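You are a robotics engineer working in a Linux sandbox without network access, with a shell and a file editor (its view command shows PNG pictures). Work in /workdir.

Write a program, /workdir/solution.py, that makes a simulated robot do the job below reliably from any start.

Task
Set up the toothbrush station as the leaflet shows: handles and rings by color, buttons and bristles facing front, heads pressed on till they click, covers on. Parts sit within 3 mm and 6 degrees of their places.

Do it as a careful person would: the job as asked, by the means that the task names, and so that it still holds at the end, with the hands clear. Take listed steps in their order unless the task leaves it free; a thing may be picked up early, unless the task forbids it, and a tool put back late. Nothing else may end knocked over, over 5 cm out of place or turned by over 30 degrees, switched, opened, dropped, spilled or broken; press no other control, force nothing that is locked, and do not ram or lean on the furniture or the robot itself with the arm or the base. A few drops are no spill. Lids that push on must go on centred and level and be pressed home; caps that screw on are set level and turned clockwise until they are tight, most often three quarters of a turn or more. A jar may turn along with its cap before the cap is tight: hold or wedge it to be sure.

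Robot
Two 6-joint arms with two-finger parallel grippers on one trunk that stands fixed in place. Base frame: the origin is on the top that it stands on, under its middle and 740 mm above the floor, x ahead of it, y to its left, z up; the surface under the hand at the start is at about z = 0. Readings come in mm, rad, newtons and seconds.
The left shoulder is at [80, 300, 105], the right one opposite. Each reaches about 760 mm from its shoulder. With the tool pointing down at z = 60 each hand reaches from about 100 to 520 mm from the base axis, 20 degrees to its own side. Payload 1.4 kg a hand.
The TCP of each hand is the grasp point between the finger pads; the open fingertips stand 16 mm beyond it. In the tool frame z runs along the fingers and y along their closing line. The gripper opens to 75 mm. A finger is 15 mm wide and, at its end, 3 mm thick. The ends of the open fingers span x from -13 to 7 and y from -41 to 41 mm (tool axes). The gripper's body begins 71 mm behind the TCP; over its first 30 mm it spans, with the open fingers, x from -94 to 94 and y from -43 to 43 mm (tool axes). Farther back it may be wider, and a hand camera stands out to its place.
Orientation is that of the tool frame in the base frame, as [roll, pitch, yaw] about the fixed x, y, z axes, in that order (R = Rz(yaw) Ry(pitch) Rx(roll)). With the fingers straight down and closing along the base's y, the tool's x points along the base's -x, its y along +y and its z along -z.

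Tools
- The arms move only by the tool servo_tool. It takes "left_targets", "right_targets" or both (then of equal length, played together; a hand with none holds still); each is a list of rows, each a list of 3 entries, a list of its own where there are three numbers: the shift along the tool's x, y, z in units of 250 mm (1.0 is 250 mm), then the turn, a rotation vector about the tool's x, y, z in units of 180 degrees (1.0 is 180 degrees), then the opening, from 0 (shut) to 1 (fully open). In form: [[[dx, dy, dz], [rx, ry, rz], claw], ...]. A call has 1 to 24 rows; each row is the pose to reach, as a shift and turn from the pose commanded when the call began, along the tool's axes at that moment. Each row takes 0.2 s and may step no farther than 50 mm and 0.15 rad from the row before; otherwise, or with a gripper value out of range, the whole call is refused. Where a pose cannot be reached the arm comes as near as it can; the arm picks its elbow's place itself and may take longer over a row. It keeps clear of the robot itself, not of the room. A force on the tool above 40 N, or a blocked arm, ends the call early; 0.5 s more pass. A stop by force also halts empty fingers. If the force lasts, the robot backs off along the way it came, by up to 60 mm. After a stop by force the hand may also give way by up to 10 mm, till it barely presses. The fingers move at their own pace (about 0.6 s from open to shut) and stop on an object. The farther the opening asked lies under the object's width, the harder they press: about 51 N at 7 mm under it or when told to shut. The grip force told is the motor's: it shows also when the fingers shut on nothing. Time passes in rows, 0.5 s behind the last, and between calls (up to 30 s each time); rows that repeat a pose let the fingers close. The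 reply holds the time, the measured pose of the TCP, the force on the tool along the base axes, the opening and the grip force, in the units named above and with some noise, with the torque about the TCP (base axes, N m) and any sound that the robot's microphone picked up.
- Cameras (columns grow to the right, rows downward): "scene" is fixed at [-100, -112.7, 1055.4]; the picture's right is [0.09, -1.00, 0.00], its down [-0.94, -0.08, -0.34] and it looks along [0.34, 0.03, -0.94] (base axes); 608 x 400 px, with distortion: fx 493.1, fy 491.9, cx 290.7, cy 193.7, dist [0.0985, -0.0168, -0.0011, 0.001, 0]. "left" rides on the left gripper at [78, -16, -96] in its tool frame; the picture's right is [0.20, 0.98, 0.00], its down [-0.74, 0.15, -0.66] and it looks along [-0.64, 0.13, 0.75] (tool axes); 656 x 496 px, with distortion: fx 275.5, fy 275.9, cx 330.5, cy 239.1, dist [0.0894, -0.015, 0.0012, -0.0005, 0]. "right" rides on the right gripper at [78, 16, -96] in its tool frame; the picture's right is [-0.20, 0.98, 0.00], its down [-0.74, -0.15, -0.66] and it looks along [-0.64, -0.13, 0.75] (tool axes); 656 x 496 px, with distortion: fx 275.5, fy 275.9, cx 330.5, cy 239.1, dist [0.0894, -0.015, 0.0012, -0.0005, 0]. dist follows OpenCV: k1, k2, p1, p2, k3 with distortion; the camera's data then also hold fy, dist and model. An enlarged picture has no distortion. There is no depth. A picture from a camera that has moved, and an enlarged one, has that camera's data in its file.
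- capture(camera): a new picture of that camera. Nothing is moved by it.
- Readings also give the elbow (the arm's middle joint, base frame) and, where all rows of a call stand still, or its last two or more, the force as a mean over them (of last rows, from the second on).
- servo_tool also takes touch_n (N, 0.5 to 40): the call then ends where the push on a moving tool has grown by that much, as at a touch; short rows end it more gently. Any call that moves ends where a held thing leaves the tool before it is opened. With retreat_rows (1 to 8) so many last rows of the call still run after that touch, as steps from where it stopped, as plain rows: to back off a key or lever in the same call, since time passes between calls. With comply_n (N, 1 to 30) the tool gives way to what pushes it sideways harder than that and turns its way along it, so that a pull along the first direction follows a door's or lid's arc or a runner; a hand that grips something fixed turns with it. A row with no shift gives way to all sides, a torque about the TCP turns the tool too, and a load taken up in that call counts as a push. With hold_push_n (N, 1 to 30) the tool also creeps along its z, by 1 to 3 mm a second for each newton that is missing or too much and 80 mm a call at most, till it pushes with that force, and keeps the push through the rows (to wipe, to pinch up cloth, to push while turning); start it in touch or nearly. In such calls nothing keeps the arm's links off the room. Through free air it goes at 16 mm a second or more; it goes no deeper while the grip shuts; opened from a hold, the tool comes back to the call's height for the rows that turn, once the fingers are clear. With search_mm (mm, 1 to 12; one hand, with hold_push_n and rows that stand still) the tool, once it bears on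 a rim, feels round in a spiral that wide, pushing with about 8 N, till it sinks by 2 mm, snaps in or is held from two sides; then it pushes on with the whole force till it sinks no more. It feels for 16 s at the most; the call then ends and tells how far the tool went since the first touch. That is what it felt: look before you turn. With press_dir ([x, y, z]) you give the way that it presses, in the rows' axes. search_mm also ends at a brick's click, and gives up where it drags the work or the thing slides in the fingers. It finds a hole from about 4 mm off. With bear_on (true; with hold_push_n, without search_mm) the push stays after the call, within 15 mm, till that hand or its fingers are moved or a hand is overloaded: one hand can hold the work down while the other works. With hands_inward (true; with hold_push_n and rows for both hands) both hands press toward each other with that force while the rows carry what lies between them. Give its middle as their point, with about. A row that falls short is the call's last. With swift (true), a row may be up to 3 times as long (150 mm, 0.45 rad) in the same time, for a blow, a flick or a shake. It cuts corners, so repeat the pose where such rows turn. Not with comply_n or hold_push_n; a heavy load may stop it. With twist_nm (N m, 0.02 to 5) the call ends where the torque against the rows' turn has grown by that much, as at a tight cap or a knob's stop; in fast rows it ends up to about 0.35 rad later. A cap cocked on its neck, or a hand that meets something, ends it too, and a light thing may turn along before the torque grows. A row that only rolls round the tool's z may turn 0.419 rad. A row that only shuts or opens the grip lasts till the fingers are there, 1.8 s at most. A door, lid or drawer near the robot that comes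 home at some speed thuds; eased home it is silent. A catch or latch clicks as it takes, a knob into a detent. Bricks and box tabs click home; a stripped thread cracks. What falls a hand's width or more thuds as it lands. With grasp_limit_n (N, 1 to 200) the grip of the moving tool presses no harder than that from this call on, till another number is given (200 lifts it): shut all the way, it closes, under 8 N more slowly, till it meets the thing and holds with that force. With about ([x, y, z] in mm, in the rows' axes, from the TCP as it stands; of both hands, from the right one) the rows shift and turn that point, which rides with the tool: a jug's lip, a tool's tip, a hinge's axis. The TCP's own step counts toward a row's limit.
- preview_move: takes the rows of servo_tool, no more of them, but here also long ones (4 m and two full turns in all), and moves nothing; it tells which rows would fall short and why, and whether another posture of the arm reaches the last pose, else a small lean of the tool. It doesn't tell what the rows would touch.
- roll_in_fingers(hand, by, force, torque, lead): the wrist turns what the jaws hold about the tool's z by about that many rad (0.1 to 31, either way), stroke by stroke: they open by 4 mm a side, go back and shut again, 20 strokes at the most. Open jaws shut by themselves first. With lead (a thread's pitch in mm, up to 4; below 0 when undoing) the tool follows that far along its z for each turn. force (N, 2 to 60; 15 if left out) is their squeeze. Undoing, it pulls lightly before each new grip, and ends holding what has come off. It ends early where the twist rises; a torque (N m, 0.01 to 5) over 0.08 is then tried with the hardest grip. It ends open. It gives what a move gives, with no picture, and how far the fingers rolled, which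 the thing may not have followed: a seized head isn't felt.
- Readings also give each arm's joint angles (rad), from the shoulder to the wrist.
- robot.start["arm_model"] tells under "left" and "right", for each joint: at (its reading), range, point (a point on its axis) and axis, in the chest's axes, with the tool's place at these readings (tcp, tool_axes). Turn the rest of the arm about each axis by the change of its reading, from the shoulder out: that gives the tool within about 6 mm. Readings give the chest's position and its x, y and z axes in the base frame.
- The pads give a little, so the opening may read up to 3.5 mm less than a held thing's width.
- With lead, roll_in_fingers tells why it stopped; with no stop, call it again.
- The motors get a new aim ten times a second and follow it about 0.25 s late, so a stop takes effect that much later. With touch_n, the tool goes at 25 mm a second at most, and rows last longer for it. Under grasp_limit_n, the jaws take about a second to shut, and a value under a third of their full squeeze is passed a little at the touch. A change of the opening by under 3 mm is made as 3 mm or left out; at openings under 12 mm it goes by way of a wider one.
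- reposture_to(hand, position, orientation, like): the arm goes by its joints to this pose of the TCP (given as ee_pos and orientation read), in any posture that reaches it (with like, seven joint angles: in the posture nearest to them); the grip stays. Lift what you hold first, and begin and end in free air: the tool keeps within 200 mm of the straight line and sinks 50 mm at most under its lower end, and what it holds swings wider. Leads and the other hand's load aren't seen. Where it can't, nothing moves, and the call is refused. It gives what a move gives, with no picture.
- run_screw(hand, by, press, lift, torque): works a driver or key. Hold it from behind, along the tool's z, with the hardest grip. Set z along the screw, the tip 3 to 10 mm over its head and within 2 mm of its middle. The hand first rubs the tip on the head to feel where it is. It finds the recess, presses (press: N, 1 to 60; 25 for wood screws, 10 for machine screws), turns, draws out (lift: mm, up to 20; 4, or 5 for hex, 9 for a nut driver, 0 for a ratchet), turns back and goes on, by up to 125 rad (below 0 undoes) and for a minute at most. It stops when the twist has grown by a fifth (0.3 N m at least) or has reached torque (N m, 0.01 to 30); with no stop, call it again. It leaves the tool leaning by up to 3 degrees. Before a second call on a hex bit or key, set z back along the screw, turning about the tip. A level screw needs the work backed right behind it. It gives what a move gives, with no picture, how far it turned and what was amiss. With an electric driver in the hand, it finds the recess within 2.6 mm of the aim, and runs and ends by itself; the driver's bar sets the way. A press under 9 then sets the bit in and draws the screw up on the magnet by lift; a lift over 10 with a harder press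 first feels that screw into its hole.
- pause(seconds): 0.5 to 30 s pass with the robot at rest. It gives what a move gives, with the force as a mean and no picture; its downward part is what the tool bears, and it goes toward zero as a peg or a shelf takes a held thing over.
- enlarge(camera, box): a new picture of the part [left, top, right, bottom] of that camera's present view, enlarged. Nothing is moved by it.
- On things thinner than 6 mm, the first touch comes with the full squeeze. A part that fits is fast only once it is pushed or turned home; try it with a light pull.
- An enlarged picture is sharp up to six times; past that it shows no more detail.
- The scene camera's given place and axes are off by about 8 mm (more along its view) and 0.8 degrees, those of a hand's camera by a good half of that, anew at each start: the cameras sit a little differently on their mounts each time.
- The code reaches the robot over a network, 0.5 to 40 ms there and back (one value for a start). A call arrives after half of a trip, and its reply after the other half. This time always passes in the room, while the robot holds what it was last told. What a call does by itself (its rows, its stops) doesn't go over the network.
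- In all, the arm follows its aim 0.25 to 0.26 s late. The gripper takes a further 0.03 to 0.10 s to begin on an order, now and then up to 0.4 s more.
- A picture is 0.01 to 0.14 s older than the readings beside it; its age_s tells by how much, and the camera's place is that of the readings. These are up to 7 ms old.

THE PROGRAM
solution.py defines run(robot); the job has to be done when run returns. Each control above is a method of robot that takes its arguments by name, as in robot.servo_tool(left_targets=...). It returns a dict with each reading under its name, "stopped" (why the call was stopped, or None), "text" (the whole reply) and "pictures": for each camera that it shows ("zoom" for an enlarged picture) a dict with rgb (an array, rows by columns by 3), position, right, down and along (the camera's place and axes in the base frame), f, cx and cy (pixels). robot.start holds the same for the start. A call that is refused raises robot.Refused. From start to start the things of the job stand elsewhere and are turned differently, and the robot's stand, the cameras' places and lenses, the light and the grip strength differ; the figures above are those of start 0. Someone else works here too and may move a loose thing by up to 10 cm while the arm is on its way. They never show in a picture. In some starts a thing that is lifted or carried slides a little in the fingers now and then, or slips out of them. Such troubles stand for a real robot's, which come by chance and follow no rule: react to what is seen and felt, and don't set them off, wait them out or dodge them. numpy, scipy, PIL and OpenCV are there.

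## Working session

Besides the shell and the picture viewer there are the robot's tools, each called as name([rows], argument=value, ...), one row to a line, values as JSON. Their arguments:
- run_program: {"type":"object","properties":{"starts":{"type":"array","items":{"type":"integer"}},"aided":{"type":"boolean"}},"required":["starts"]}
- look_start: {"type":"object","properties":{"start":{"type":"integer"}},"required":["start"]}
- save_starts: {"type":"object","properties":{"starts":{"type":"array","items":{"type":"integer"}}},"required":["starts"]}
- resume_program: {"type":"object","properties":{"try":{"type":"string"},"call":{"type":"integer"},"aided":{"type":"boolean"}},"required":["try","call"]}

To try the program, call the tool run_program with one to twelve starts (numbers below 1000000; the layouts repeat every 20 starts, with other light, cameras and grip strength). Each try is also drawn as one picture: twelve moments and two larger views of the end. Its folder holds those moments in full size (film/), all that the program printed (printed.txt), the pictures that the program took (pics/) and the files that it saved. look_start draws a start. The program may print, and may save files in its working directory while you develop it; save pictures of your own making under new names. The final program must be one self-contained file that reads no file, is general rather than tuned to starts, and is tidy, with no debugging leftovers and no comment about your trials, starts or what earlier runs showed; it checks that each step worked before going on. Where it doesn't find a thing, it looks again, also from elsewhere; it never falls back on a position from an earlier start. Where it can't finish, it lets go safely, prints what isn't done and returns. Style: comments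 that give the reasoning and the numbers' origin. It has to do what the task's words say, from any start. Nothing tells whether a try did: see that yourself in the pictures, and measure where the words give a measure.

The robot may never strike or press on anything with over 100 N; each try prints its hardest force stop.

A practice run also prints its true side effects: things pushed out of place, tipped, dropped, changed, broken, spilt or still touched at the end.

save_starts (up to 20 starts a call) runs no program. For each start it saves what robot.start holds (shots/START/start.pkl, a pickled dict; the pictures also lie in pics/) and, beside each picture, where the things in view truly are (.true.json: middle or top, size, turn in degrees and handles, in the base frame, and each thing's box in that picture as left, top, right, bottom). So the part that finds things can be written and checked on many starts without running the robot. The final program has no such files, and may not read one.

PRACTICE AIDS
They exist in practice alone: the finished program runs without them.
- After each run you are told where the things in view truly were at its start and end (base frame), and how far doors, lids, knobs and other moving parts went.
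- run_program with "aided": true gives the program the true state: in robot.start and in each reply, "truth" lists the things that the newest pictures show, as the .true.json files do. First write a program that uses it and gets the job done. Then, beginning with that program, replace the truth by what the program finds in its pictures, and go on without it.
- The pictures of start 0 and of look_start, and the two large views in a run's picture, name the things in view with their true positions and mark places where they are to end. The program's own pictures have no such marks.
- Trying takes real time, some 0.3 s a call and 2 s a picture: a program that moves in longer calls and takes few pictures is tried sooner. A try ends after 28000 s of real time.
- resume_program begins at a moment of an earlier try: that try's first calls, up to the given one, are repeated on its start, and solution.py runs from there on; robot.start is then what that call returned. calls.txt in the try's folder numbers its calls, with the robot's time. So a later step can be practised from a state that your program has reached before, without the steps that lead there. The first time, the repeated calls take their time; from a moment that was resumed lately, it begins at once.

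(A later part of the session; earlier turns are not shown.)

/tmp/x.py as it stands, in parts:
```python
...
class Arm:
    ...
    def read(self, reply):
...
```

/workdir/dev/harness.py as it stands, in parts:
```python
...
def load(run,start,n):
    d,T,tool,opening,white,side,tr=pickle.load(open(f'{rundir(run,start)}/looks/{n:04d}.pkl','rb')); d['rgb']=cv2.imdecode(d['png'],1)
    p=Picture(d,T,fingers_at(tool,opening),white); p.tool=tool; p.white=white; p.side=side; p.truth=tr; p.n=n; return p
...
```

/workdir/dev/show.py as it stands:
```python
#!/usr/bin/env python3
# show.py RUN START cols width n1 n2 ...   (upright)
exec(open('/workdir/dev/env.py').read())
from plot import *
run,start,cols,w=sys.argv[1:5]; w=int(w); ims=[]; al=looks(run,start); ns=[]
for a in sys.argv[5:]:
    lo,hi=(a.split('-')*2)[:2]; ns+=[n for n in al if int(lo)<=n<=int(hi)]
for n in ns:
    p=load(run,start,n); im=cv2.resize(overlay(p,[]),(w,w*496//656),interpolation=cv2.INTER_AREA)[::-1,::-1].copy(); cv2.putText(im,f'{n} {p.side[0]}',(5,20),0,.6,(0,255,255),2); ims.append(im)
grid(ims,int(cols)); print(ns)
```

```bash
cd /workdir && cat src/b_vision.py
```

```text
# ----------------------------------------------------------------------------------------------
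# Seeing. A thing is a set of convex pieces, and its pose is found by laying their outlines on
# the edges in pictures.
# ----------------------------------------------------------------------------------------------
# Hue (middle, half width; degrees) and the range of saturation of each paint.
# Thin printed lines blur into their white ground, so their ranges are wider.
PAINTS = {
    "blue": (220, 16, 0.48, 1.1), "pink": (348, 22, 0.18, 0.68), "green": (122, 36, 0.30, 1.1),
    "orange": (20, 12, 0.68, 1.1), "sky": (196, 12, 0.13, 0.62), "tuft": (200, 14, 0.42, 1.1),
    "teal": (177, 16, 0.42, 1.1), "purple": (275, 26, 0.33, 1.1), "yellow": (41, 10, 0.62, 1.1),
    "red": (359, 12, 0.60, 1.1), "dull sky": (165, 48, 0.07, 0.62), "white": (0, 999, -1.0, 0.36),
    "button": (0, 999, -1.0, 0.30),
    "blue print": (222, 28, 0.17, 1.1), "pink print": (345, 28, 0.11, 1.1),
    "green print": (122, 48, 0.14, 1.1), "orange print": (22, 15, 0.36, 1.1),
}


def ramp(x, width):
    return np.clip(x / width + 0.5, 0, 1)


def likeness(rgb, paint, fade=1.0):
    """How well colours (0 to 1, last axis r, g, b) match a paint, which may have faded, from 0 to 1."""
    if paint == "black":
        return ramp(0.25 - rgb.max(-1), 0.2)
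    hsv = cv2.cvtColor(rgb.reshape(-1, 1, 3), cv2.COLOR_RGB2HSV).reshape(rgb.shape)
    hue, width, low, high = PAINTS[paint]
    return (ramp(width - np.abs(wrap(hsv[..., 0] - hue)), 8) * ramp(hsv[..., 1] - low * fade, 0.1)
            * ramp(high - hsv[..., 1], 0.1) * ramp(hsv[..., 2] - 0.06, 0.06))


class Piece:
    """A convex solid, or a flat patch seen from the side of its normal.

    The paint lies inside the outline, or outside it for a hole. Without paint it only hides."""

    def __init__(self, corners, paint=None, normal=None, hole=False):
        self.corners, self.paint, self.normal, self.hole = np.asarray(corners, float), paint, normal, hole
        self.planes = None
        if normal is None:
            self.planes = np.unique(ConvexHull(self.corners).equations.round(4), axis=0)
        self.middle = (self.corners.min(0) + self.corners.max(0)) / 2
        self.radius = np.linalg.norm(self.corners - self.middle, axis=1).max()
        self.width = np.median(np.ptp(self.corners, axis=0))

    def hides(self, eye, points):
        """Which lines of sight from the eye to the points pass through the solid."""
        start = self.planes[:, :3] @ eye + self.planes[:, 3]
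        slope = (points - eye) @ self.planes[:, :3].T
        cut = -start / np.where(np.abs(slope) < 1e-9, 1e-9, slope)
        enters = np.where(slope < 0, cut, 0).max(1)
        return enters < np.where(slope < 0, 1, cut).min(1, initial=1) - 0.002


def cube(middle, half):
    return middle + half * np.array(list(itertools.product((-1, 1), repeat=3)))


def circle(radius, height, at=(0, 0), count=48):
    angle = np.linspace(0, 2 * np.pi, count, endpoint=False)
    return np.c_[at[0] + radius * np.cos(angle), at[1] + radius * np.sin(angle), np.full(count, height)]


def lathe(*profile, at=(0, 0), count=48):
    """The corners of a round body with the given (height, diameter) pairs."""
    return np.vstack([circle(diameter / 2, height, at, count) for height, diameter in profile])


def slab(size, heights, radius=0.0, at=(0, 0)):
    """The corners of a box with rounded upright edges."""
    rim = circle(radius + 1e-3, 0, count=16) @ rot(UP * 1e-3).T
    rim[:, :2] += np.sign(rim[:, :2]) * (np.array(size) / 2 - radius) + at
    return np.vstack([rim + UP * height for height in heights])


class Thing:
    def __init__(self, pieces, where):
        self.pieces, self.pose = pieces, where
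        self.height = max(piece.corners[:, 2].max() for piece in pieces)

    def on_top(self, points):
        """Which points lie on its top face. Seen aslant, that mirrors the room and loses its paint."""
        return carry(inverse(self.pose), points)[:, 2] > self.height - 1


class Picture:
    def __init__(self, shot, camera, hand=(), white=1.0):
        """camera is the camera's true pose, hand lists the things that ride in front of it, and
        white is the colour in which it shows white."""
        self.pose, self.hand = camera, list(hand)
        self.levels = [np.asarray(shot["rgb"], np.float32) / np.float32(255 * white)]
        self.size = np.array(self.levels[0].shape[1::-1])
        self.focal = np.array([shot["f"], shot.get("fy", shot["f"])])
        self.middle, self.lens = np.array([shot["cx"], shot["cy"]]), shot.get("dist")
        self.maps = {}

    @property
    def eye(self):
        return self.pose[:3, 3]

    def pixels(self, local):
        """Projects points given in the camera's frame."""
        x, y = np.moveaxis(local[..., :2] / np.maximum(local[..., 2:], 1.0), -1, 0)
        if self.lens is not None:
            k1, k2, p1, p2 = self.lens[:4]
            r2 = np.minimum(x * x + y * y, 3.0)  # past the picture's corners the polynomial folds back
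            gain = 1 + k1 * r2 + k2 * r2 * r2
            x, y = (x * gain + 2 * p1 * x * y + p2 * (r2 + 2 * x * x),
                    y * gain + p1 * (r2 + 2 * y * y) + 2 * p2 * x * y)
        return np.stack([x, y], -1) * self.focal + self.middle

    def project(self, points):
        return self.pixels(carry(inverse(self.pose), points))

    def shows(self, pixels, margin=2):
        return ((pixels > margin) & (pixels < self.size - 1 - margin)).all(-1)

    def sample(self, pixels, stride=1.0):
        """Colours at the pixels, smoothed to suit samples that lie stride pixels apart."""
        level = int(np.clip(np.log2(max(stride, 1.0)) + 0.3, 0, 4))
        while len(self.levels) <= level:
            self.levels.append(cv2.pyrDown(self.levels[-1]))
        flat = (pixels / 2 ** level).astype(np.float32).reshape(len(pixels), -1, 2)
        colours = cv2.remap(self.levels[level], flat, None, cv2.INTER_LINEAR, borderMode=cv2.BORDER_REPLICATE)
        return colours.reshape(pixels.shape[:-1] + (3,))

    def painted(self, pixels, paint):
        """The likeness to a paint at the pixels; NaN outside the picture."""
        if paint not in self.maps:
            self.maps[paint] = likeness(cv2.GaussianBlur(self.levels[0], (0, 0), 0.8), paint)
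        u = np.clip(np.rint(pixels), 0, self.size - 1).astype(int)
        return np.where(self.shows(pixels, 0), self.maps[paint][u[..., 1], u[..., 0]], np.nan)

    def spots(self, paint, diameter, heights, around, reach, hole=0.0, capped=False):
        """Where an upright round thing of that paint and size may stand, as (score, place), best first.

        The paint has to fill the thing's outline, or its near wall if something else caps it, and to
        be missing just outside."""
        radius, pitch = diameter / 2, max(2.0, diameter / 14)
        steps = np.arange(-reach, reach + pitch, pitch)
        grid = np.stack(np.meshgrid(around[0] + steps, around[1] + steps, [0.0]), -1)[:, :, 0]
        away = unit((grid - self.eye) * [1, 1, 0])[..., None, :]
        levels = np.linspace(heights[0], heights[1], 7)[1:-1]
        inside = [[x * radius, y * radius * capped, z] for x, y in ((-0.6, -0.8), (0, -1), (0.6, -0.8)) for z in levels]
        outside = [[side * (radius + 3), 0, z] for side in (-1, 1) for z in levels]
        outside += [[0, -radius - 4, heights[0]], [0, radius + 4, heights[1]]] * 2
        if hole:
            inside = circle((diameter + hole) / 4, heights[1], count=12)
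            outside += [[0, 0, heights[1]]] * (4 if heights[0] == heights[1] else 0)
        means = []
        for probe in map(np.array, (inside, outside)):
            points = grid[..., None, :] + probe[:, :1] * np.cross(away, UP) + probe[:, 1:2] * away + probe[:, 2:] * UP
            values = self.painted(self.project(points), paint)
            means.append(np.nansum(values, -1) / np.maximum(np.isfinite(values).sum(-1), 0.7 * len(probe)))
        score = cv2.GaussianBlur(means[0] * (1 - means[1]) ** 2, (0, 0), 0.8)
        width = int(diameter / pitch) | 1
        peaks = np.argwhere((score == cv2.dilate(score, np.ones((width, width)))) & (score > 0.2))
        found = []
        for i, j in sorted(peaks, key=lambda peak: -score[tuple(peak)]):
            if all(np.linalg.norm(grid[i, j] - place) > radius for _, place in found):
                found.append((score[i, j], grid[i, j]))
        return found

    def patches(self, paint, height, around, reach):
        """The patches of a paint, laid on a level plane: (middle, yaw of the long side, length, width),
        the largest first."""
        steps = np.arange(-reach, reach, 1.5)
        grid = np.stack(np.meshgrid(around[0] + steps, around[1] + steps, [height]), -1)[:, :, 0]
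        mask = (np.nan_to_num(self.painted(self.project(grid), paint)) > 0.5).astype(np.uint8)
        mask = cv2.morphologyEx(mask, cv2.MORPH_OPEN, np.ones((2, 2), np.uint8))
        outlines = cv2.findContours(mask, cv2.RETR_EXTERNAL, cv2.CHAIN_APPROX_SIMPLE)[0]
        for outline in sorted(outlines, key=cv2.contourArea, reverse=True):
            middle, size, angle = cv2.minAreaRect(outline)
            yield (np.r_[around[:2] + 1.5 * np.array(middle) - reach, 0], angle + 90 * (size[0] < size[1]),
                   1.5 * max(size), 1.5 * min(size))

    def hidden(self, points, things, but=None):
        covered = np.zeros(len(points), bool)
        for thing in list(things) + self.hand:
            back = inverse(thing.pose)
            eye, local = carry(back, self.eye), carry(back, points)
            solids = [piece for piece in thing.pieces if piece.planes is not None and (thing, piece) != but]
            if solids and len(points):
                middles = np.array([piece.middle for piece in solids]) - eye
                misses = (middles ** 2).sum(1) - (unit(local - eye) @ middles.T).max(0) ** 2
                for piece, miss in zip(solids, misses):
                    if miss < piece.radius ** 2:
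                        covered |= piece.hides(eye, local)
        return covered

    def outline(self, thing, piece, others=()):
        """Visible points on a piece's outline (base frame), and its outward normals in the picture."""
        to_camera = inverse(self.pose) @ thing.pose
        local = carry(to_camera, piece.corners)
        averted = piece.normal is not None and (to_camera[:3, :3] @ piece.normal) @ unit(local[0]) > -0.12
        if averted or local[:, 2].min() < 10:
            return np.zeros((0, 3)), np.zeros((0, 2))
        ring = local[cv2.convexHull((1000 * local[:, :2] / local[:, 2:]).astype(np.float32),
                                    returnPoints=False)[:, 0]]
        ring = np.vstack([ring, ring[:1]])
        # Samples are spread by the length that the outline has across the line of sight.
        run = np.r_[0, np.cumsum(np.linalg.norm(np.diff(unit(ring), axis=0), axis=1))]
        count = int(np.clip(run[-1] * self.focal[0] / 3, 16, 600))
        spots = (np.arange(count) + 0.5) / count * run[-1]
        here, ahead = (np.stack([np.interp(spots + extra, run, ring[:, i]) for i in range(3)], 1)
                       for extra in (0, 1e-4))
        pixels = self.pixels(here)
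        along = unit(self.pixels(ahead) - pixels)
        points = carry(self.pose, here)
        keep = self.shows(pixels, 3)
        keep &= np.arange(count) % (keep.sum() // 130 + 1) == 0
        keep[keep] = ~self.hidden(points[keep], [thing] + [t for t in others if t is not thing], (thing, piece))
        return points[keep], np.c_[along[:, 1], -along[:, 0]][keep] * (-1 if piece.hole else 1)

    def edges(self, points, normals, paint, reach, glossy=0.0):
        """Searches reach mm to both sides of the points for the edge of the paint, or of a glossy face.

        Returns the edges' pixels and a weight from 0 (none found) to 1."""
        pixels = self.project(points)
        scale = self.focal[0] / np.median(carry(inverse(self.pose), points)[:, 2])
        stride = max(0.6, reach * scale / 12)
        steps = np.arange(-17, 18) * stride
        line = pixels[:, None] + steps[:, None] * normals[:, None]
        side = max(stride, 1.2) * np.c_[normals[:, 1], -normals[:, 0]][:, None]
        colours = sum(self.sample(line + k * side, stride) for k in (-1, 0, 1)) / 3
        # Square roots keep a step in the shade as telling as one in the light.
        roots = np.sqrt(colours)
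        change = roots[:, 2:] - roots[:, :-2]
        tint = change - change.mean(-1, keepdims=True)
        contrast = np.linalg.norm(change + 1.5 * tint, axis=-1)[:, 3:-3]
        match = likeness(colours, paint)
        inner, outer = np.maximum(match[:, :-8], match[:, 1:-7]), match[:, 8:]
        # A glossy rim is pale and a shaded one has no colour left: paint 2 mm farther in, or darkness, counts too.
        deep = likeness(self.sample(line[:, 4:-4] - 2 * scale * normals[:, None], stride), paint, 0.3)
        dark = ramp(0.1 - colours[:, 1:-7].max(-1), 0.06)
        inner = np.maximum(np.maximum(inner, 0.7 * deep), np.maximum(0.4 * dark, 0.5 * np.reshape(glossy, (-1, 1))))
        score = contrast * inner * (1 - (0.3 if paint in ("white", "black") else 0.7) * outer)
        score *= self.shows(line[:, 4:-4], 1) * np.exp(-0.5 * (steps[4:-4] / max(reach * scale, 2.0)) ** 2)
        peak = (contrast[:, 1:-1] >= contrast[:, :-2]) & (contrast[:, 1:-1] > contrast[:, 2:])
        best = (score[:, 1:-1] * peak).argmax(1)
        rows = np.arange(len(points))
        a, b, c = (contrast[rows, best + i] for i in range(3))
        offset = steps[5:-5][best] + stride * np.clip(0.5 * (c - a) / (2 * b - a - c + 1e-9), -0.5, 0.5)
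        weight = np.clip((score[:, 1:-1] * peak)[rows, best] / (0.02 * min(stride, 1.5)) - 0.7, 0, 1)
        return pixels + offset[:, None] * normals, weight

    def support(self, thing, others=(), paints=None, sheen=True):
        """The share of the thing's visible outline that lies on a fitting edge, and its sample count."""
        found = []
        for piece in thing.pieces:
            if piece.paint and (paints is None or piece.paint in paints):
                points, normals = self.outline(thing, piece, others)
                if len(points):
                    pixels, weight = self.edges(points, normals, piece.paint, 1.0, sheen * thing.on_top(points))
                    allowed = 1.0 + 0.3 * self.focal[0] / np.linalg.norm(points - self.eye, axis=1)
                    found += list(weight * (np.linalg.norm(pixels - self.project(points), axis=1) < allowed))
        return (float(np.mean(found)) if len(found) >= 10 else 0.0), len(found)


class Freedom:
    """Lets things or pictures move together in a fit, about a pivot, with these standard
    deviations along (mm) and round (degrees) the axes."""

    def __init__(self, members, shift, turn, pivot=None, axes=np.eye(3)):
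        self.members, self.axes = members if isinstance(members, list) else [members], axes
        self.spread = np.r_[np.ones(3) * shift, np.ones(3) * np.radians(turn)]
        self.pivot = np.array(self.members[0].pose[:3, 3] if pivot is None else pivot)
        self.moved = np.zeros(6)

    def move(self, step):
        pivot = self.pivot + self.axes @ step[:3]
        motion = pose(pivot, rot(self.axes @ step[3:])) @ pose(-self.pivot)
        for member in self.members:
            member.pose = motion @ member.pose
        self.pivot = pivot
        self.moved += step


def poses_of(movers):
    return [(mover, mover.pose) for mover in movers]


def put_back(poses):
    for mover, where in poses:
        mover.pose = where


def fit(sights, freedoms, reaches=(5, 3, 1.5, 0.8), others=()):
    """Moves the freedoms till the things of the (picture, thing) pairs lie on their edges.

    Each round searches a shorter reach (mm)."""
    things = list({id(t): t for t in [thing for _, thing in sights] + list(others)}.values())
    spread = np.concatenate([freedom.spread for freedom in freedoms])
    size = len(spread)
    for reach in reaches:
        rows, misses, weights, swells = [], [], [], []
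        for picture, thing in sights:
            for piece in thing.pieces:
                # A search that is wider than a piece would mistake it for its neighbours.
                usable = piece.paint and piece.width > 1.5 * reach
                points, normals = picture.outline(thing, piece, things) if usable else ((), ())
                if not len(points):
                    continue
                found, weight = picture.edges(points, normals, piece.paint, reach, thing.on_top(points))
                pixels = picture.project(points)
                slope = np.stack([((picture.project(points + 0.01 * axis) - pixels) * normals).sum(1) / 0.01
                                  for axis in np.eye(3)], 1)
                scale = np.linalg.norm(slope, axis=1)
                slope /= scale[:, None]
                row = np.zeros((len(points), size))
                for i, freedom in enumerate(freedoms):
                    sign = sum((m is thing) - (m is picture) for m in freedom.members)
                    row[:, 6 * i:6 * i + 6] = sign * np.c_[slope @ freedom.axes,
                                                           np.cross(points - freedom.pivot, slope) @ freedom.axes]
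                rows.append(row)
                misses.append(((found - pixels) * normals).sum(1) / scale)
                # Neighbouring samples err alike, so each counts as if it were a pixel and 0.25 mm off.
                weights.append(weight / (0.25 + 1.0 / scale) ** 2)
                swells.append(np.full(len(points), len(swells)))
        if not rows:
            continue
        # Blur and facets make each outline a little fatter or thinner: one more unknown per piece.
        A = np.hstack([np.vstack(rows), np.eye(len(swells))[np.concatenate(swells)]])
        miss, weight = np.concatenate(misses), np.concatenate(weights)
        prior = np.r_[spread, np.full(len(swells), 0.06)] ** -2
        moved = np.r_[np.concatenate([freedom.moved for freedom in freedoms]), np.zeros(len(swells))]
        step = np.zeros(len(prior))
        for tolerance in reach * np.array([0.8, 0.5, 0.3, 0.2, 0.2]):
            trust = weight / (1 + ((miss - A @ step) / tolerance) ** 2) ** 2
            information = A.T @ (A * trust[:, None]) + np.diag(prior)
            step = np.linalg.solve(information, A.T @ (trust * miss) - prior * moved)
        for i, freedom in enumerate(freedoms):
            freedom.move(step[6 * i:6 * i + 6])
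```

```bash
cd /workdir && python3 dev/show.py 039 105 3 520 930 932 941 942 944 945 953 955 956 && python3 - <<'EOF'
exec(open('/workdir/dev/env.py').read())
for n in (932,936,941,944,955):
    p=load(39,105,n); print(n,[ {k:t[k] for k in t if k!='box'} for t in p.truth if 'insert' in t['name']])
EOF
cat src/c_tparts.py src/c_shapes.py
```

```text
[930, 932, 941, 942, 944, 945, 953, 955, 956]
932 [{'name': 'drip insert', 'centre': [460.0, 12.0, 42.0], 'size': [175.0, 59.0, 16.0], 'yaw': -122.0, 'tilt': 3, 'foot_top_z': [33.0, 52.0]}]
936 [{'name': 'drip insert', 'centre': [461.0, 11.0, 44.0], 'size': [175.0, 59.0, 16.0], 'yaw': -122.0, 'tilt': 2, 'foot_top_z': [35.0, 53.0]}]
941 [{'name': 'drip insert', 'centre': [459.0, 111.0, 17.0], 'size': [175.0, 59.0, 16.0], 'yaw': -128.0, 'tilt': 18, 'foot_top_z': [0.0, 33.0]}]
944 [{'name': 'drip insert', 'centre': [459.0, 111.0, 17.0], 'size': [175.0, 59.0, 16.0], 'yaw': -128.0, 'tilt': 18, 'foot_top_z': [0.0, 33.0]}]
955 [{'name': 'drip insert', 'centre': [459.0, 111.0, 17.0], 'size': [175.0, 59.0, 16.0], 'yaw': -128.0, 'tilt': 18, 'foot_top_z': [0.0, 33.0]}]


# ----------------------------------------------------------------------------------------------
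# The parts: how each kind is recognised, gripped and fitted
# ----------------------------------------------------------------------------------------------
Grip = collections.namedtuple("Grip", "cost pose width")  # the hand's pose is given in the part's frame
Blob = collections.namedtuple("Blob", "diameter heights hole ahead capped", defaults=(0.0, 0.0, False))


def facing_front(corners):
    """Turns corners that were made along z so that they stand out of a part's front."""
    return corners[:, [0, 2, 1]] * [1, -1, 1]


class Part(Thing):
    period = 15  # the yaw after which it looks the same; round parts are tried in steps this wide
    blob = None  # the round patch of paint by which it is first picked out
    tips = None  # how far the fingertips stay short of its axis, and above its foot
    widths = None  # its width between the fingers, for each direction from which they may come
    tilt = 30  # the hand's tilt that suits it best
    squeeze = 200  # N: no limit
    entries = None  # the heights over its seat at which it has to find its way onto or into something
    slack = 0.5  # mm that it may be off centre at the last entry: half of its play there
    # mm by which it is aimed toward the arm's shoulder. Caught on a rim, the soft arm skids away from
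    # its shoulder, so a near miss mends itself.
    near = 0.0
    lever = 29.0  # mm that a turn of 1 rad about its axis counts for in a fine move
    pushes = (5,)  # N: the forces with which it is seated, one after the other
    snaps = False
    level = 4.5  # degrees that it may lean on its place
    straight = 4.0  # degrees that it may be askew there: the task's 6, less what the measurement may be off
    spare = 8.0  # mm by which the fingers open to let it go
    mark = None  # the paint of the small pieces that tell its front
    plain = 1.0  # the share of its outline that can be expected to show in its paint

    def __init__(self, name, paint, pieces, carrier, seat):
        """seat is its place in the frame of the thing that is to carry it."""
        super().__init__(pieces, None)
        self.name, self.paint, self.carrier, self.seat = name, paint, carrier, seat
        self.seated, self.snapped, self.lost = False, False, True
        self.least_width = min(self.widths.values())

    @property
    def place(self):
        return self.carrier.pose @ self.seat

    @property
    def round(self):
        return self.period < 90

    def alike(self, where):
        """The poses that can't be told from this one."""
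        return [where @ upright((0, 0, 0), yaw) for yaw in range(0, 360, self.period)]

    def grips(self):
        return self.grips_at((0, 0), self.widths)

    def grips_at(self, centre, widths, cost=0.0, least_tilt=-26, higher=0.0):
        grips = []
        for (turn, width), tilt in itertools.product(widths.items(), range(least_tilt, 47, 4)):
            # Leaning back, as near the arm's own foot, the far corner of the 12 mm wide tips is the lowest.
            short, height = self.tips + max(-np.sin(np.radians(tilt)), 0) * np.array([10, 12])
            tips = hand_pose([*centre, height + higher] - short * heading(90 + turn), 90 + turn, tilt)
            grips.append(Grip(cost + abs(tilt - self.tilt) / 30 + abs(turn) / 90, tips @ pose(-FINGERTIP), width))
        return grips

    def view(self, height):
        """Points, in the frame of its place, round what has to be seen when its foot is so high."""
        return cube(height * UP, np.array([self.blob.diameter / 2 + 9] * 2 + [22]))

    def guesses(self, picture, around, reach):
        """For each patch of its paint in a picture, the poses that it may have there."""
        diameter, heights, hole, ahead, capped = self.blob
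        turns = sorted(range(30 - self.period // 2, self.period // 2 + 1, 30), key=abs)[:7] if not self.round else [0]
        spots = picture.spots(self.paint, diameter, np.add(heights, TRAY_FLOOR), around, reach, hole, capped)
        for _, place in spots[:12]:
            toward = np.degrees(np.arctan2(*(place - picture.eye)[1::-1])) - 90
            yield [upright(place + TRAY_FLOOR * UP, toward + turn) @ pose(-ahead * FRONT) for turn in turns]

    def lift(self, grip):
        """The rise that takes the fingertips 10 mm over its top, and a held part over the collars."""
        return max(45.0, self.height + 10 - carry(grip.pose, FINGERTIP)[2])


class Handle(Part):
    period, blob, tips, entries, slack = 360, Blob(25.9, (20, 112)), (-2, 63), (24,), 0.9
    widths, mark = dict.fromkeys((0, -20, 20, -45, 45, -135, 135, 180), 25.9), "button"

    def __init__(self, colour, station):
        pieces = [Piece(lathe((0, 23), (1.7, 25.9), (103, 25.9), (112.7, 21.3)), colour),
                  Piece(facing_front(lathe((12.2, 10.4), (13.8, 10.4), at=(0, 83), count=24)), "button"),
                  Piece(lathe((112.7, 9.1), (121.8, 9.1), count=24), "white"),  # neck
                  Piece(lathe((121.8, 5.7), (138.3, 5.7), (140, 2), count=24), "white")]  # shaft
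        super().__init__(colour + " handle", colour, pieces, station, pose(SOCKETS[colour] - 24 * UP))


class Ring(Part):
    """It passes the shaft's tip, then the neck, and rests on the handle's shoulder."""
    blob, tips, widths = Blob(21.5, (0, 8.9), 10.4), (3, 1.2), {0: 21.5}
    entries, slack = (27.3, 9.1), 0.4

    def __init__(self, handle):
        pieces = [Piece(lathe((0, 19.5), (1, 21.5), (8.15, 21.5), (8.9, 20)), handle.paint),
                  Piece(circle(5.2, 8.9), handle.paint, UP, hole=True)]
        super().__init__(handle.paint + " ring", handle.paint, pieces, handle, pose(112.7 * UP))


class Head(Part):
    """The fingers take its flat plate, and their tips bear on its cone when it is pressed."""
    period, blob, tips, tilt, mark = 360, Blob(10, (46, 64), ahead=6), (0, 25), 34, "tuft"
    widths, entries, pushes, snaps = {0: 11.4, 180: 11.4}, (18.2,), (8, 14, 19, 24, 29, 34), True
    straight = 2.4  # as a mean with its handle

    def __init__(self, handle):
        plate = np.vstack([slab((11.4, 4.4), (45.2, 64.9), 1.4, (0, 0.5)),
                           slab((8.5, 1.5), (43.8, 66.3), 0.1, (0, 0.5))])
        pieces = [Piece(lathe((0, 14.1), (18.3, 14.1), (31.2, 7.2), count=24), "white"),
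                  Piece(lathe((31.2, 7.2), (43.8, 6.2), count=24), "white"), Piece(plate, "white")]
        # 6 rows of 3 tufts, blue and white in turn.
        for row, column in itertools.product(range(6), (-1, 0, 1)):
            tuft = lathe((1.7, 2.95), (10.8, 2.95), at=(3.22 * column, 62.9 - 3.25 * row), count=12)
            pieces.append(Piece(facing_front(tuft), "tuft" if (row + column) % 2 else None))
        super().__init__("head of the %s brush" % handle.paint, "sky", pieces, handle, pose(121.8 * UP))


class Cover(Part):
    period, blob, tips, tilt = 180, Blob(24, (0, 30)), (2, 10), 34
    widths, entries, pushes = {0: 20, 90: 23}, (26.5,), (6,)

    def __init__(self, head):
        body = Piece(np.vstack([slab((20.15, 23), (0, 27.5), 4.7), slab((18.6, 21.5), (29.3,), 4),
                                slab((15.1, 18), (30.1,), 2.6)]), "dull sky")
        super().__init__(head.name.replace("head", "cover"), "sky", [body], head, pose([0, -3.5, 39.8]))

    def grips(self):
        """Taken higher up, the fingers clear the tray's rim and the camera the table at a greater tilt."""
        return super().grips() + self.grips_at((0, 0), self.widths, 0.3, 30, higher=8)


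class Insert(Part):
    """Its sides can't be gripped so near the brushes: the fingers go into two pockets and take the
    wall between them."""
    period, blob, tips, tilt = 360, Blob(58.7, (0, 16)), (2.7, 7), 34
    widths, entries, slack, near, lever = {0: 21.6, 180: 21.6}, (5,), 0.6, 0.6, 100.0
    pushes = (6, 11)  # it may sit tight in its fence
    level = 1.3  # caught on the 5 mm high fence, it leans by 1.6 degrees or more
    POCKETS = {"tumbler": (-55.9, 49.3), "toothpaste": (5.3, 29.4), "floss": (59.6, 39.6)}  # x, diameter

    def __init__(self, station):
        pieces = [Piece(np.vstack([slab((173.4, 57.5), (0,), 4.1), slab((174.6, 58.7), (0.8, 16), 4.7)]), "teal")]
        pieces += [Piece(circle(width / 2, 16, (x, 0)), "teal", UP, hole=True) for x, width in self.POCKETS.values()]
        super().__init__("drip insert", "teal", pieces, station, pose([0, -29.6, 12]))

    def grips(self):
        """Either wall, at a tilt at which the wedge-shaped fingers fit the pockets; its sides will do to move it."""
        return (self.grips_at((-20.6, 0), self.widths, least_tilt=14)
                + self.grips_at((29.7, 0), dict.fromkeys(self.widths, 19.9), 0.6, least_tilt=14)
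                + self.grips_at((0, 0), dict.fromkeys((90, -90), 58.7), 1.2))

    def view(self, height):
        """Its whole length, with the fence and the bar."""
        return cube(np.array([0, 28, 11 + height]), np.array([110, 60, 14]))

    def guesses(self, picture, around, reach):
        for place, axis, length, width in picture.patches(self.paint, TRAY_FLOOR + 12, around, reach + 90):
            if 150 < length < 210 and 45 < width < 90:
                yield [upright(place + TRAY_FLOOR * UP, axis + turn) for turn in (0, 180)]


class Sundry(Part):
    """What stands in the insert. These are hollow or soft, and get a light grip."""
    entries, slack, near, squeeze, tilt, spare = (11.5,), 0.6, 0.6, 14, 34, 6.0

    def __init__(self, name, paint, pieces, insert):
        super().__init__(name, paint, pieces, insert, pose([Insert.POCKETS[name][0], 0, 4.5]))


class Tumbler(Sundry):
    blob, tips, widths = Blob(47, (0, 72)), (0, 42), {0: 47.8}
    plain = 0.8  # its glossy flanks mirror the table

    def __init__(self, insert):
        pieces = [Piece(lathe((0, 44.2), (1.3, 46.5), (71.4, 48.1), (72.1, 46.6)), "purple"),
                  Piece(circle(20.6, 72.1), "purple", UP, hole=True)]
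        super().__init__("tumbler", "purple", pieces, insert)


class Paste(Sundry):
    """It stands on its cap, and flattens from there to its crimp."""
    period, blob, tips, widths = 180, Blob(27.9, (0, 20.5), capped=True), (0, 58), {0: 38.5}

    def __init__(self, insert):
        def section(height):
            share = (height - 20.5) / 65.5
            return circle(0.5, height) * [27.2 + 11.5 * share, 27.2 - 20.5 * share, 1]

        pieces = [Piece(lathe((0, 25), (1, 27.9), (20.5, 27.9)), "red")]
        pieces += [Piece(np.vstack([section(low), section(high)]), paint)
                   for low, high, paint in ((20.5, 42, "white"), (42, 52.9, "red"), (52.9, 86, "white"))]
        super().__init__("toothpaste", "red", pieces, insert)


class Floss(Sundry):
    blob, tips, widths, tilt = Blob(37.8, (0, 25.7), capped=True), (4, 24), {0: 38}, 38

    def __init__(self, insert):
        lid = lathe((25.7, 37), (26.2, 38), (31.7, 38), (33.3, 36.6), (34, 34.8))
        super().__init__("floss", "yellow", [Piece(lathe((0, 37), (0.8, 37.8), (25.7, 37.7)), "yellow"),
                                             Piece(lid, "white")], insert)


# ----------------------------------------------------------------------------------------------
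# The things, as measured in enlarged pictures. Each has its origin under its middle, z up, and
# its front toward -y.
# ----------------------------------------------------------------------------------------------
COLOURS = ["blue", "pink", "green", "orange"]  # the leaflet's order, left to right from the front
BAR_TOP = 36.0
SOCKETS = {colour: np.array([(i - 1.5) * 64, 38.0, BAR_TOP]) for i, colour in enumerate(COLOURS)}
FRONT = np.array([0.0, -1.0, 0.0])
STATION = [Piece(circle(radius, BAR_TOP, SOCKETS[colour]), colour + " print", UP, hole)
           for colour in COLOURS for radius, hole in ((19.9, False), (14.5, True))]
STATION += [Piece(slab((260, 56), (0, BAR_TOP - 0.5), at=(0, 38))), Piece(slab((270, 140), (0, 12)))]
STATION += [Piece(slab(size, (12, 17), at=at)) for size, at in  # the fence round the insert's place
            (((184, 3.5), (0, 2.7)), ((184, 3.5), (0, -61.9)), ((3.5, 68), (-90.3, -29.6)), ((3.5, 68), (90.3, -29.6)))]


def finger_section(z, far, thick, side):
    return [[x, side * y, z] for x in (far, 7.0) for y in (0.0, thick)]


# A finger in the tool's frame, shut: a slim tip whose outline is traced, and the wedge behind it.
FINGERS = {side: [Piece(finger_section(16, -5, 2.6, side) + finger_section(-10, -24, 7.0, side), "black"),
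                  Piece(finger_section(-10, -24, 7.0, side) + finger_section(-66, -88, 28, side))]
           for side in (-1, 1)}


def fingers_at(tool, opening):
    return [Thing(FINGERS[side], tool @ pose([0, side * opening / 2, 0])) for side in (-1, 1)]


# The rest of the hand: the fingers' rail, the motor, and the camera on its stalk.
PALM = [Piece(slab((112, 104), (-112, -68), at=(-44, 0))), Piece(lathe((-200, 76), (-112, 76), at=(-44, 0), count=12)),
        Piece(slab((70, 50), (-135, -105), at=(40, 0)))]
CAMERAS = {side: Piece(slab((36, 36), (-18, 18)) @ rot([0, 0.7, 0]) + [94, y, -106])
           for side, y in (("left", -19), ("right", 19))}
FINGERTIP = np.array([7.0, 0.0, 16.0])  # the corner that is lowest when the hand leans forward
ROW_MIDDLE = np.array([0.0, 38.0, BAR_TOP])

# The brush tray, with its origin in the middle of the row of handles.
TRAY_FLOOR = 4.0
COLLARS = [np.array([x, 0.0, TRAY_FLOOR]) for x in (-90, -30, 30, 90)]
TRAY = [Piece(lathe((0, 35), (24, 35), at=collar, count=12)) for collar in COLLARS]
TRAY += [Piece(lathe((0, 6), (17, 6), at=(collar[0], -64), count=6)) for collar in COLLARS]  # the heads' pegs
TRAY += [Piece(slab(size, (0, 16), at=at)) for size, at in (((250, 5), (0, 35)), ((250, 5), (0, -211)),
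                                                            ((5, 250), (-123, -88)), ((5, 250), (123, -88)))]


def zone(xs, ys, height, lean=0.0):
    """A block to keep out of, whose near face may lean away by lean mm for each mm of height."""
    return Thing([Piece([[x + lean * z, y, z] for x in xs for y in ys for z in (0, height)])], np.eye(4))
```

View /workdir/v/a.png

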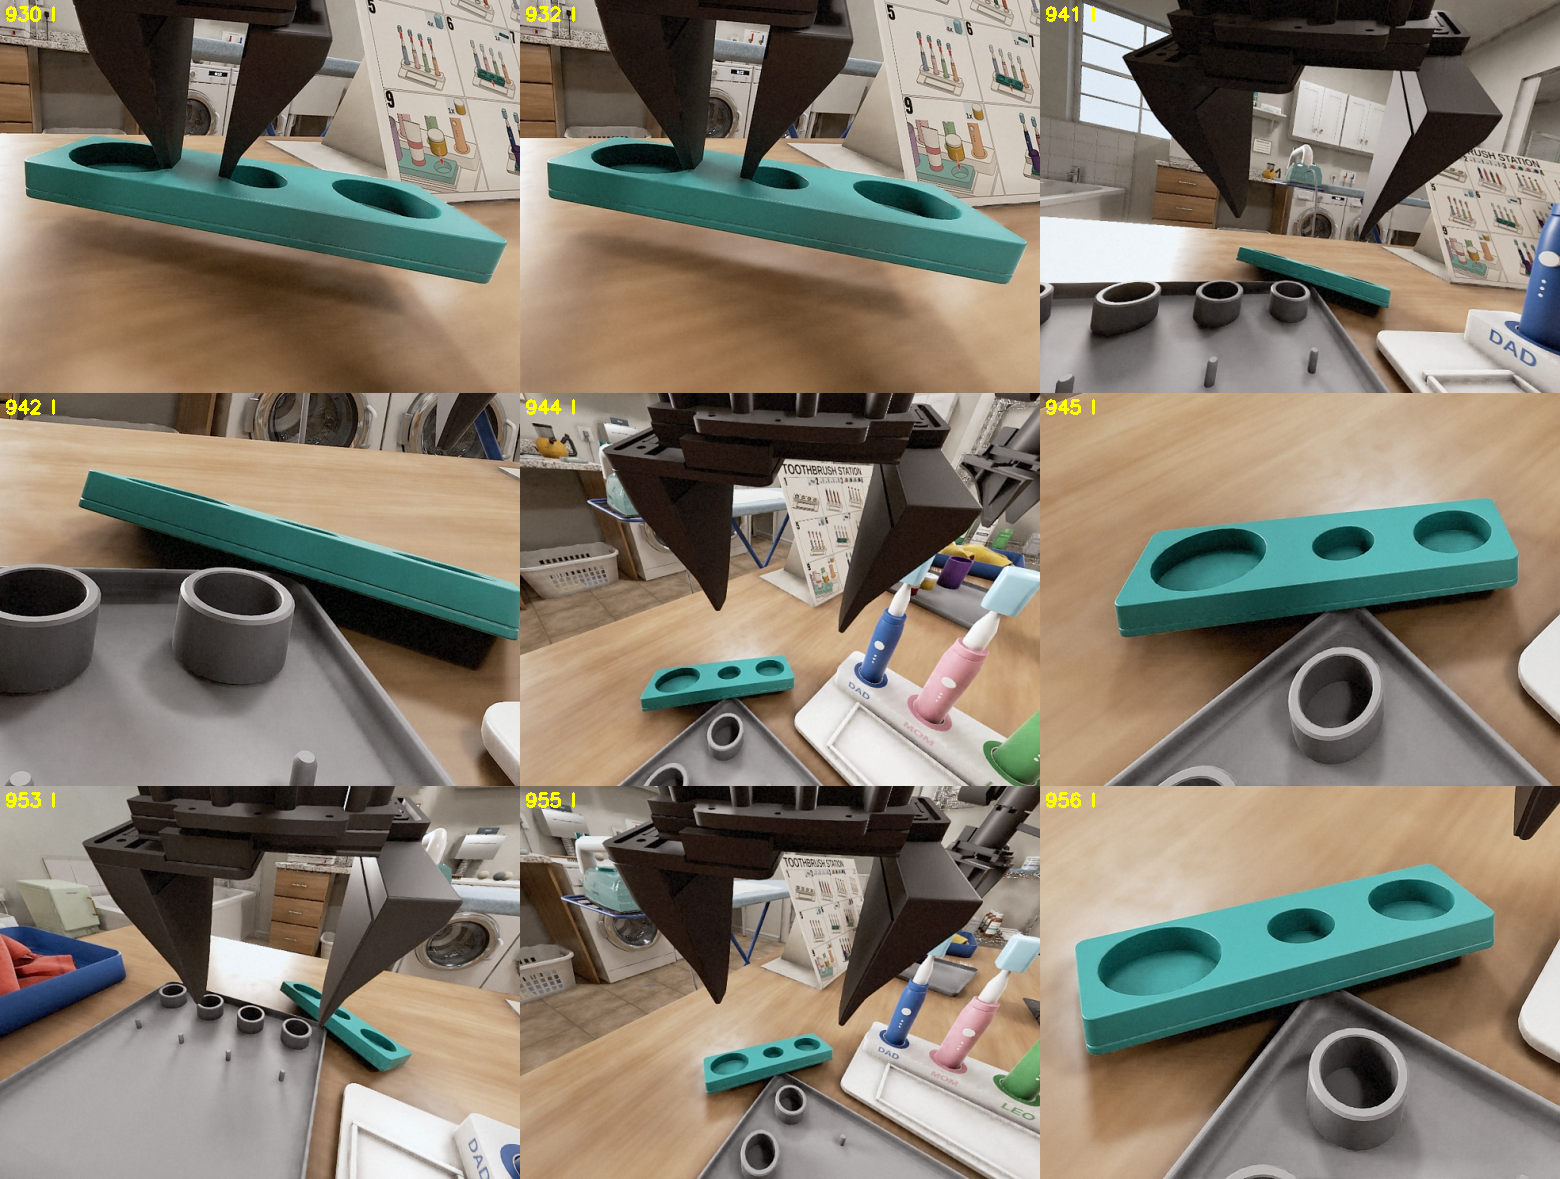

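```bash
cd /workdir && grep -n "slipped\|slid through" runs/0[23]*_start*/log.txt | cut -c1-150; grep -n "^93[3-9]\|^ *93[3-9]" runs/039_start105/calls.txt | cut -c1-900
```

```text
runs/029_start6/log.txt:427:  TROUBLE the drip insert slipped out of the fingers 709
runs/029_start8/log.txt:508:  TROUBLE the green ring slipped out of the fingers 1122
runs/033_start2/log.txt:549:  TROUBLE the tumbler slipped out of the fingers 1018
runs/033_start32/log.txt:471:  TROUBLE the drip insert slipped out of the fingers 855
runs/037_start58/log.txt:487:  TROUBLE the drip insert slipped out of the fingers 855
runs/037_start59/log.txt:525:  TROUBLE the drip insert slipped out of the fingers 926
runs/037_start93/log.txt:583:  TROUBLE the drip insert slipped out of the fingers 1016
runs/039_start100/log.txt:520:  TROUBLE the tumbler slipped out of the fingers 913
runs/039_start103/log.txt:522:  TROUBLE the tumbler slid through the fingers 949
runs/039_start105/log.txt:534:  TROUBLE the drip insert slipped out of the fingers 937
runs/039_start111/log.txt:535:  TROUBLE the tumbler slipped out of the fingers 932
933:933 1095.9 s servo_tool
934:934 1097.0 s servo_tool
935:935 1097.0 s capture
936:936 1097.5 s enlarge
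937:937 1101.0 s servo_tool
938:938 1105.8 s servo_tool
939:939 1109.2 s servo_tool
```

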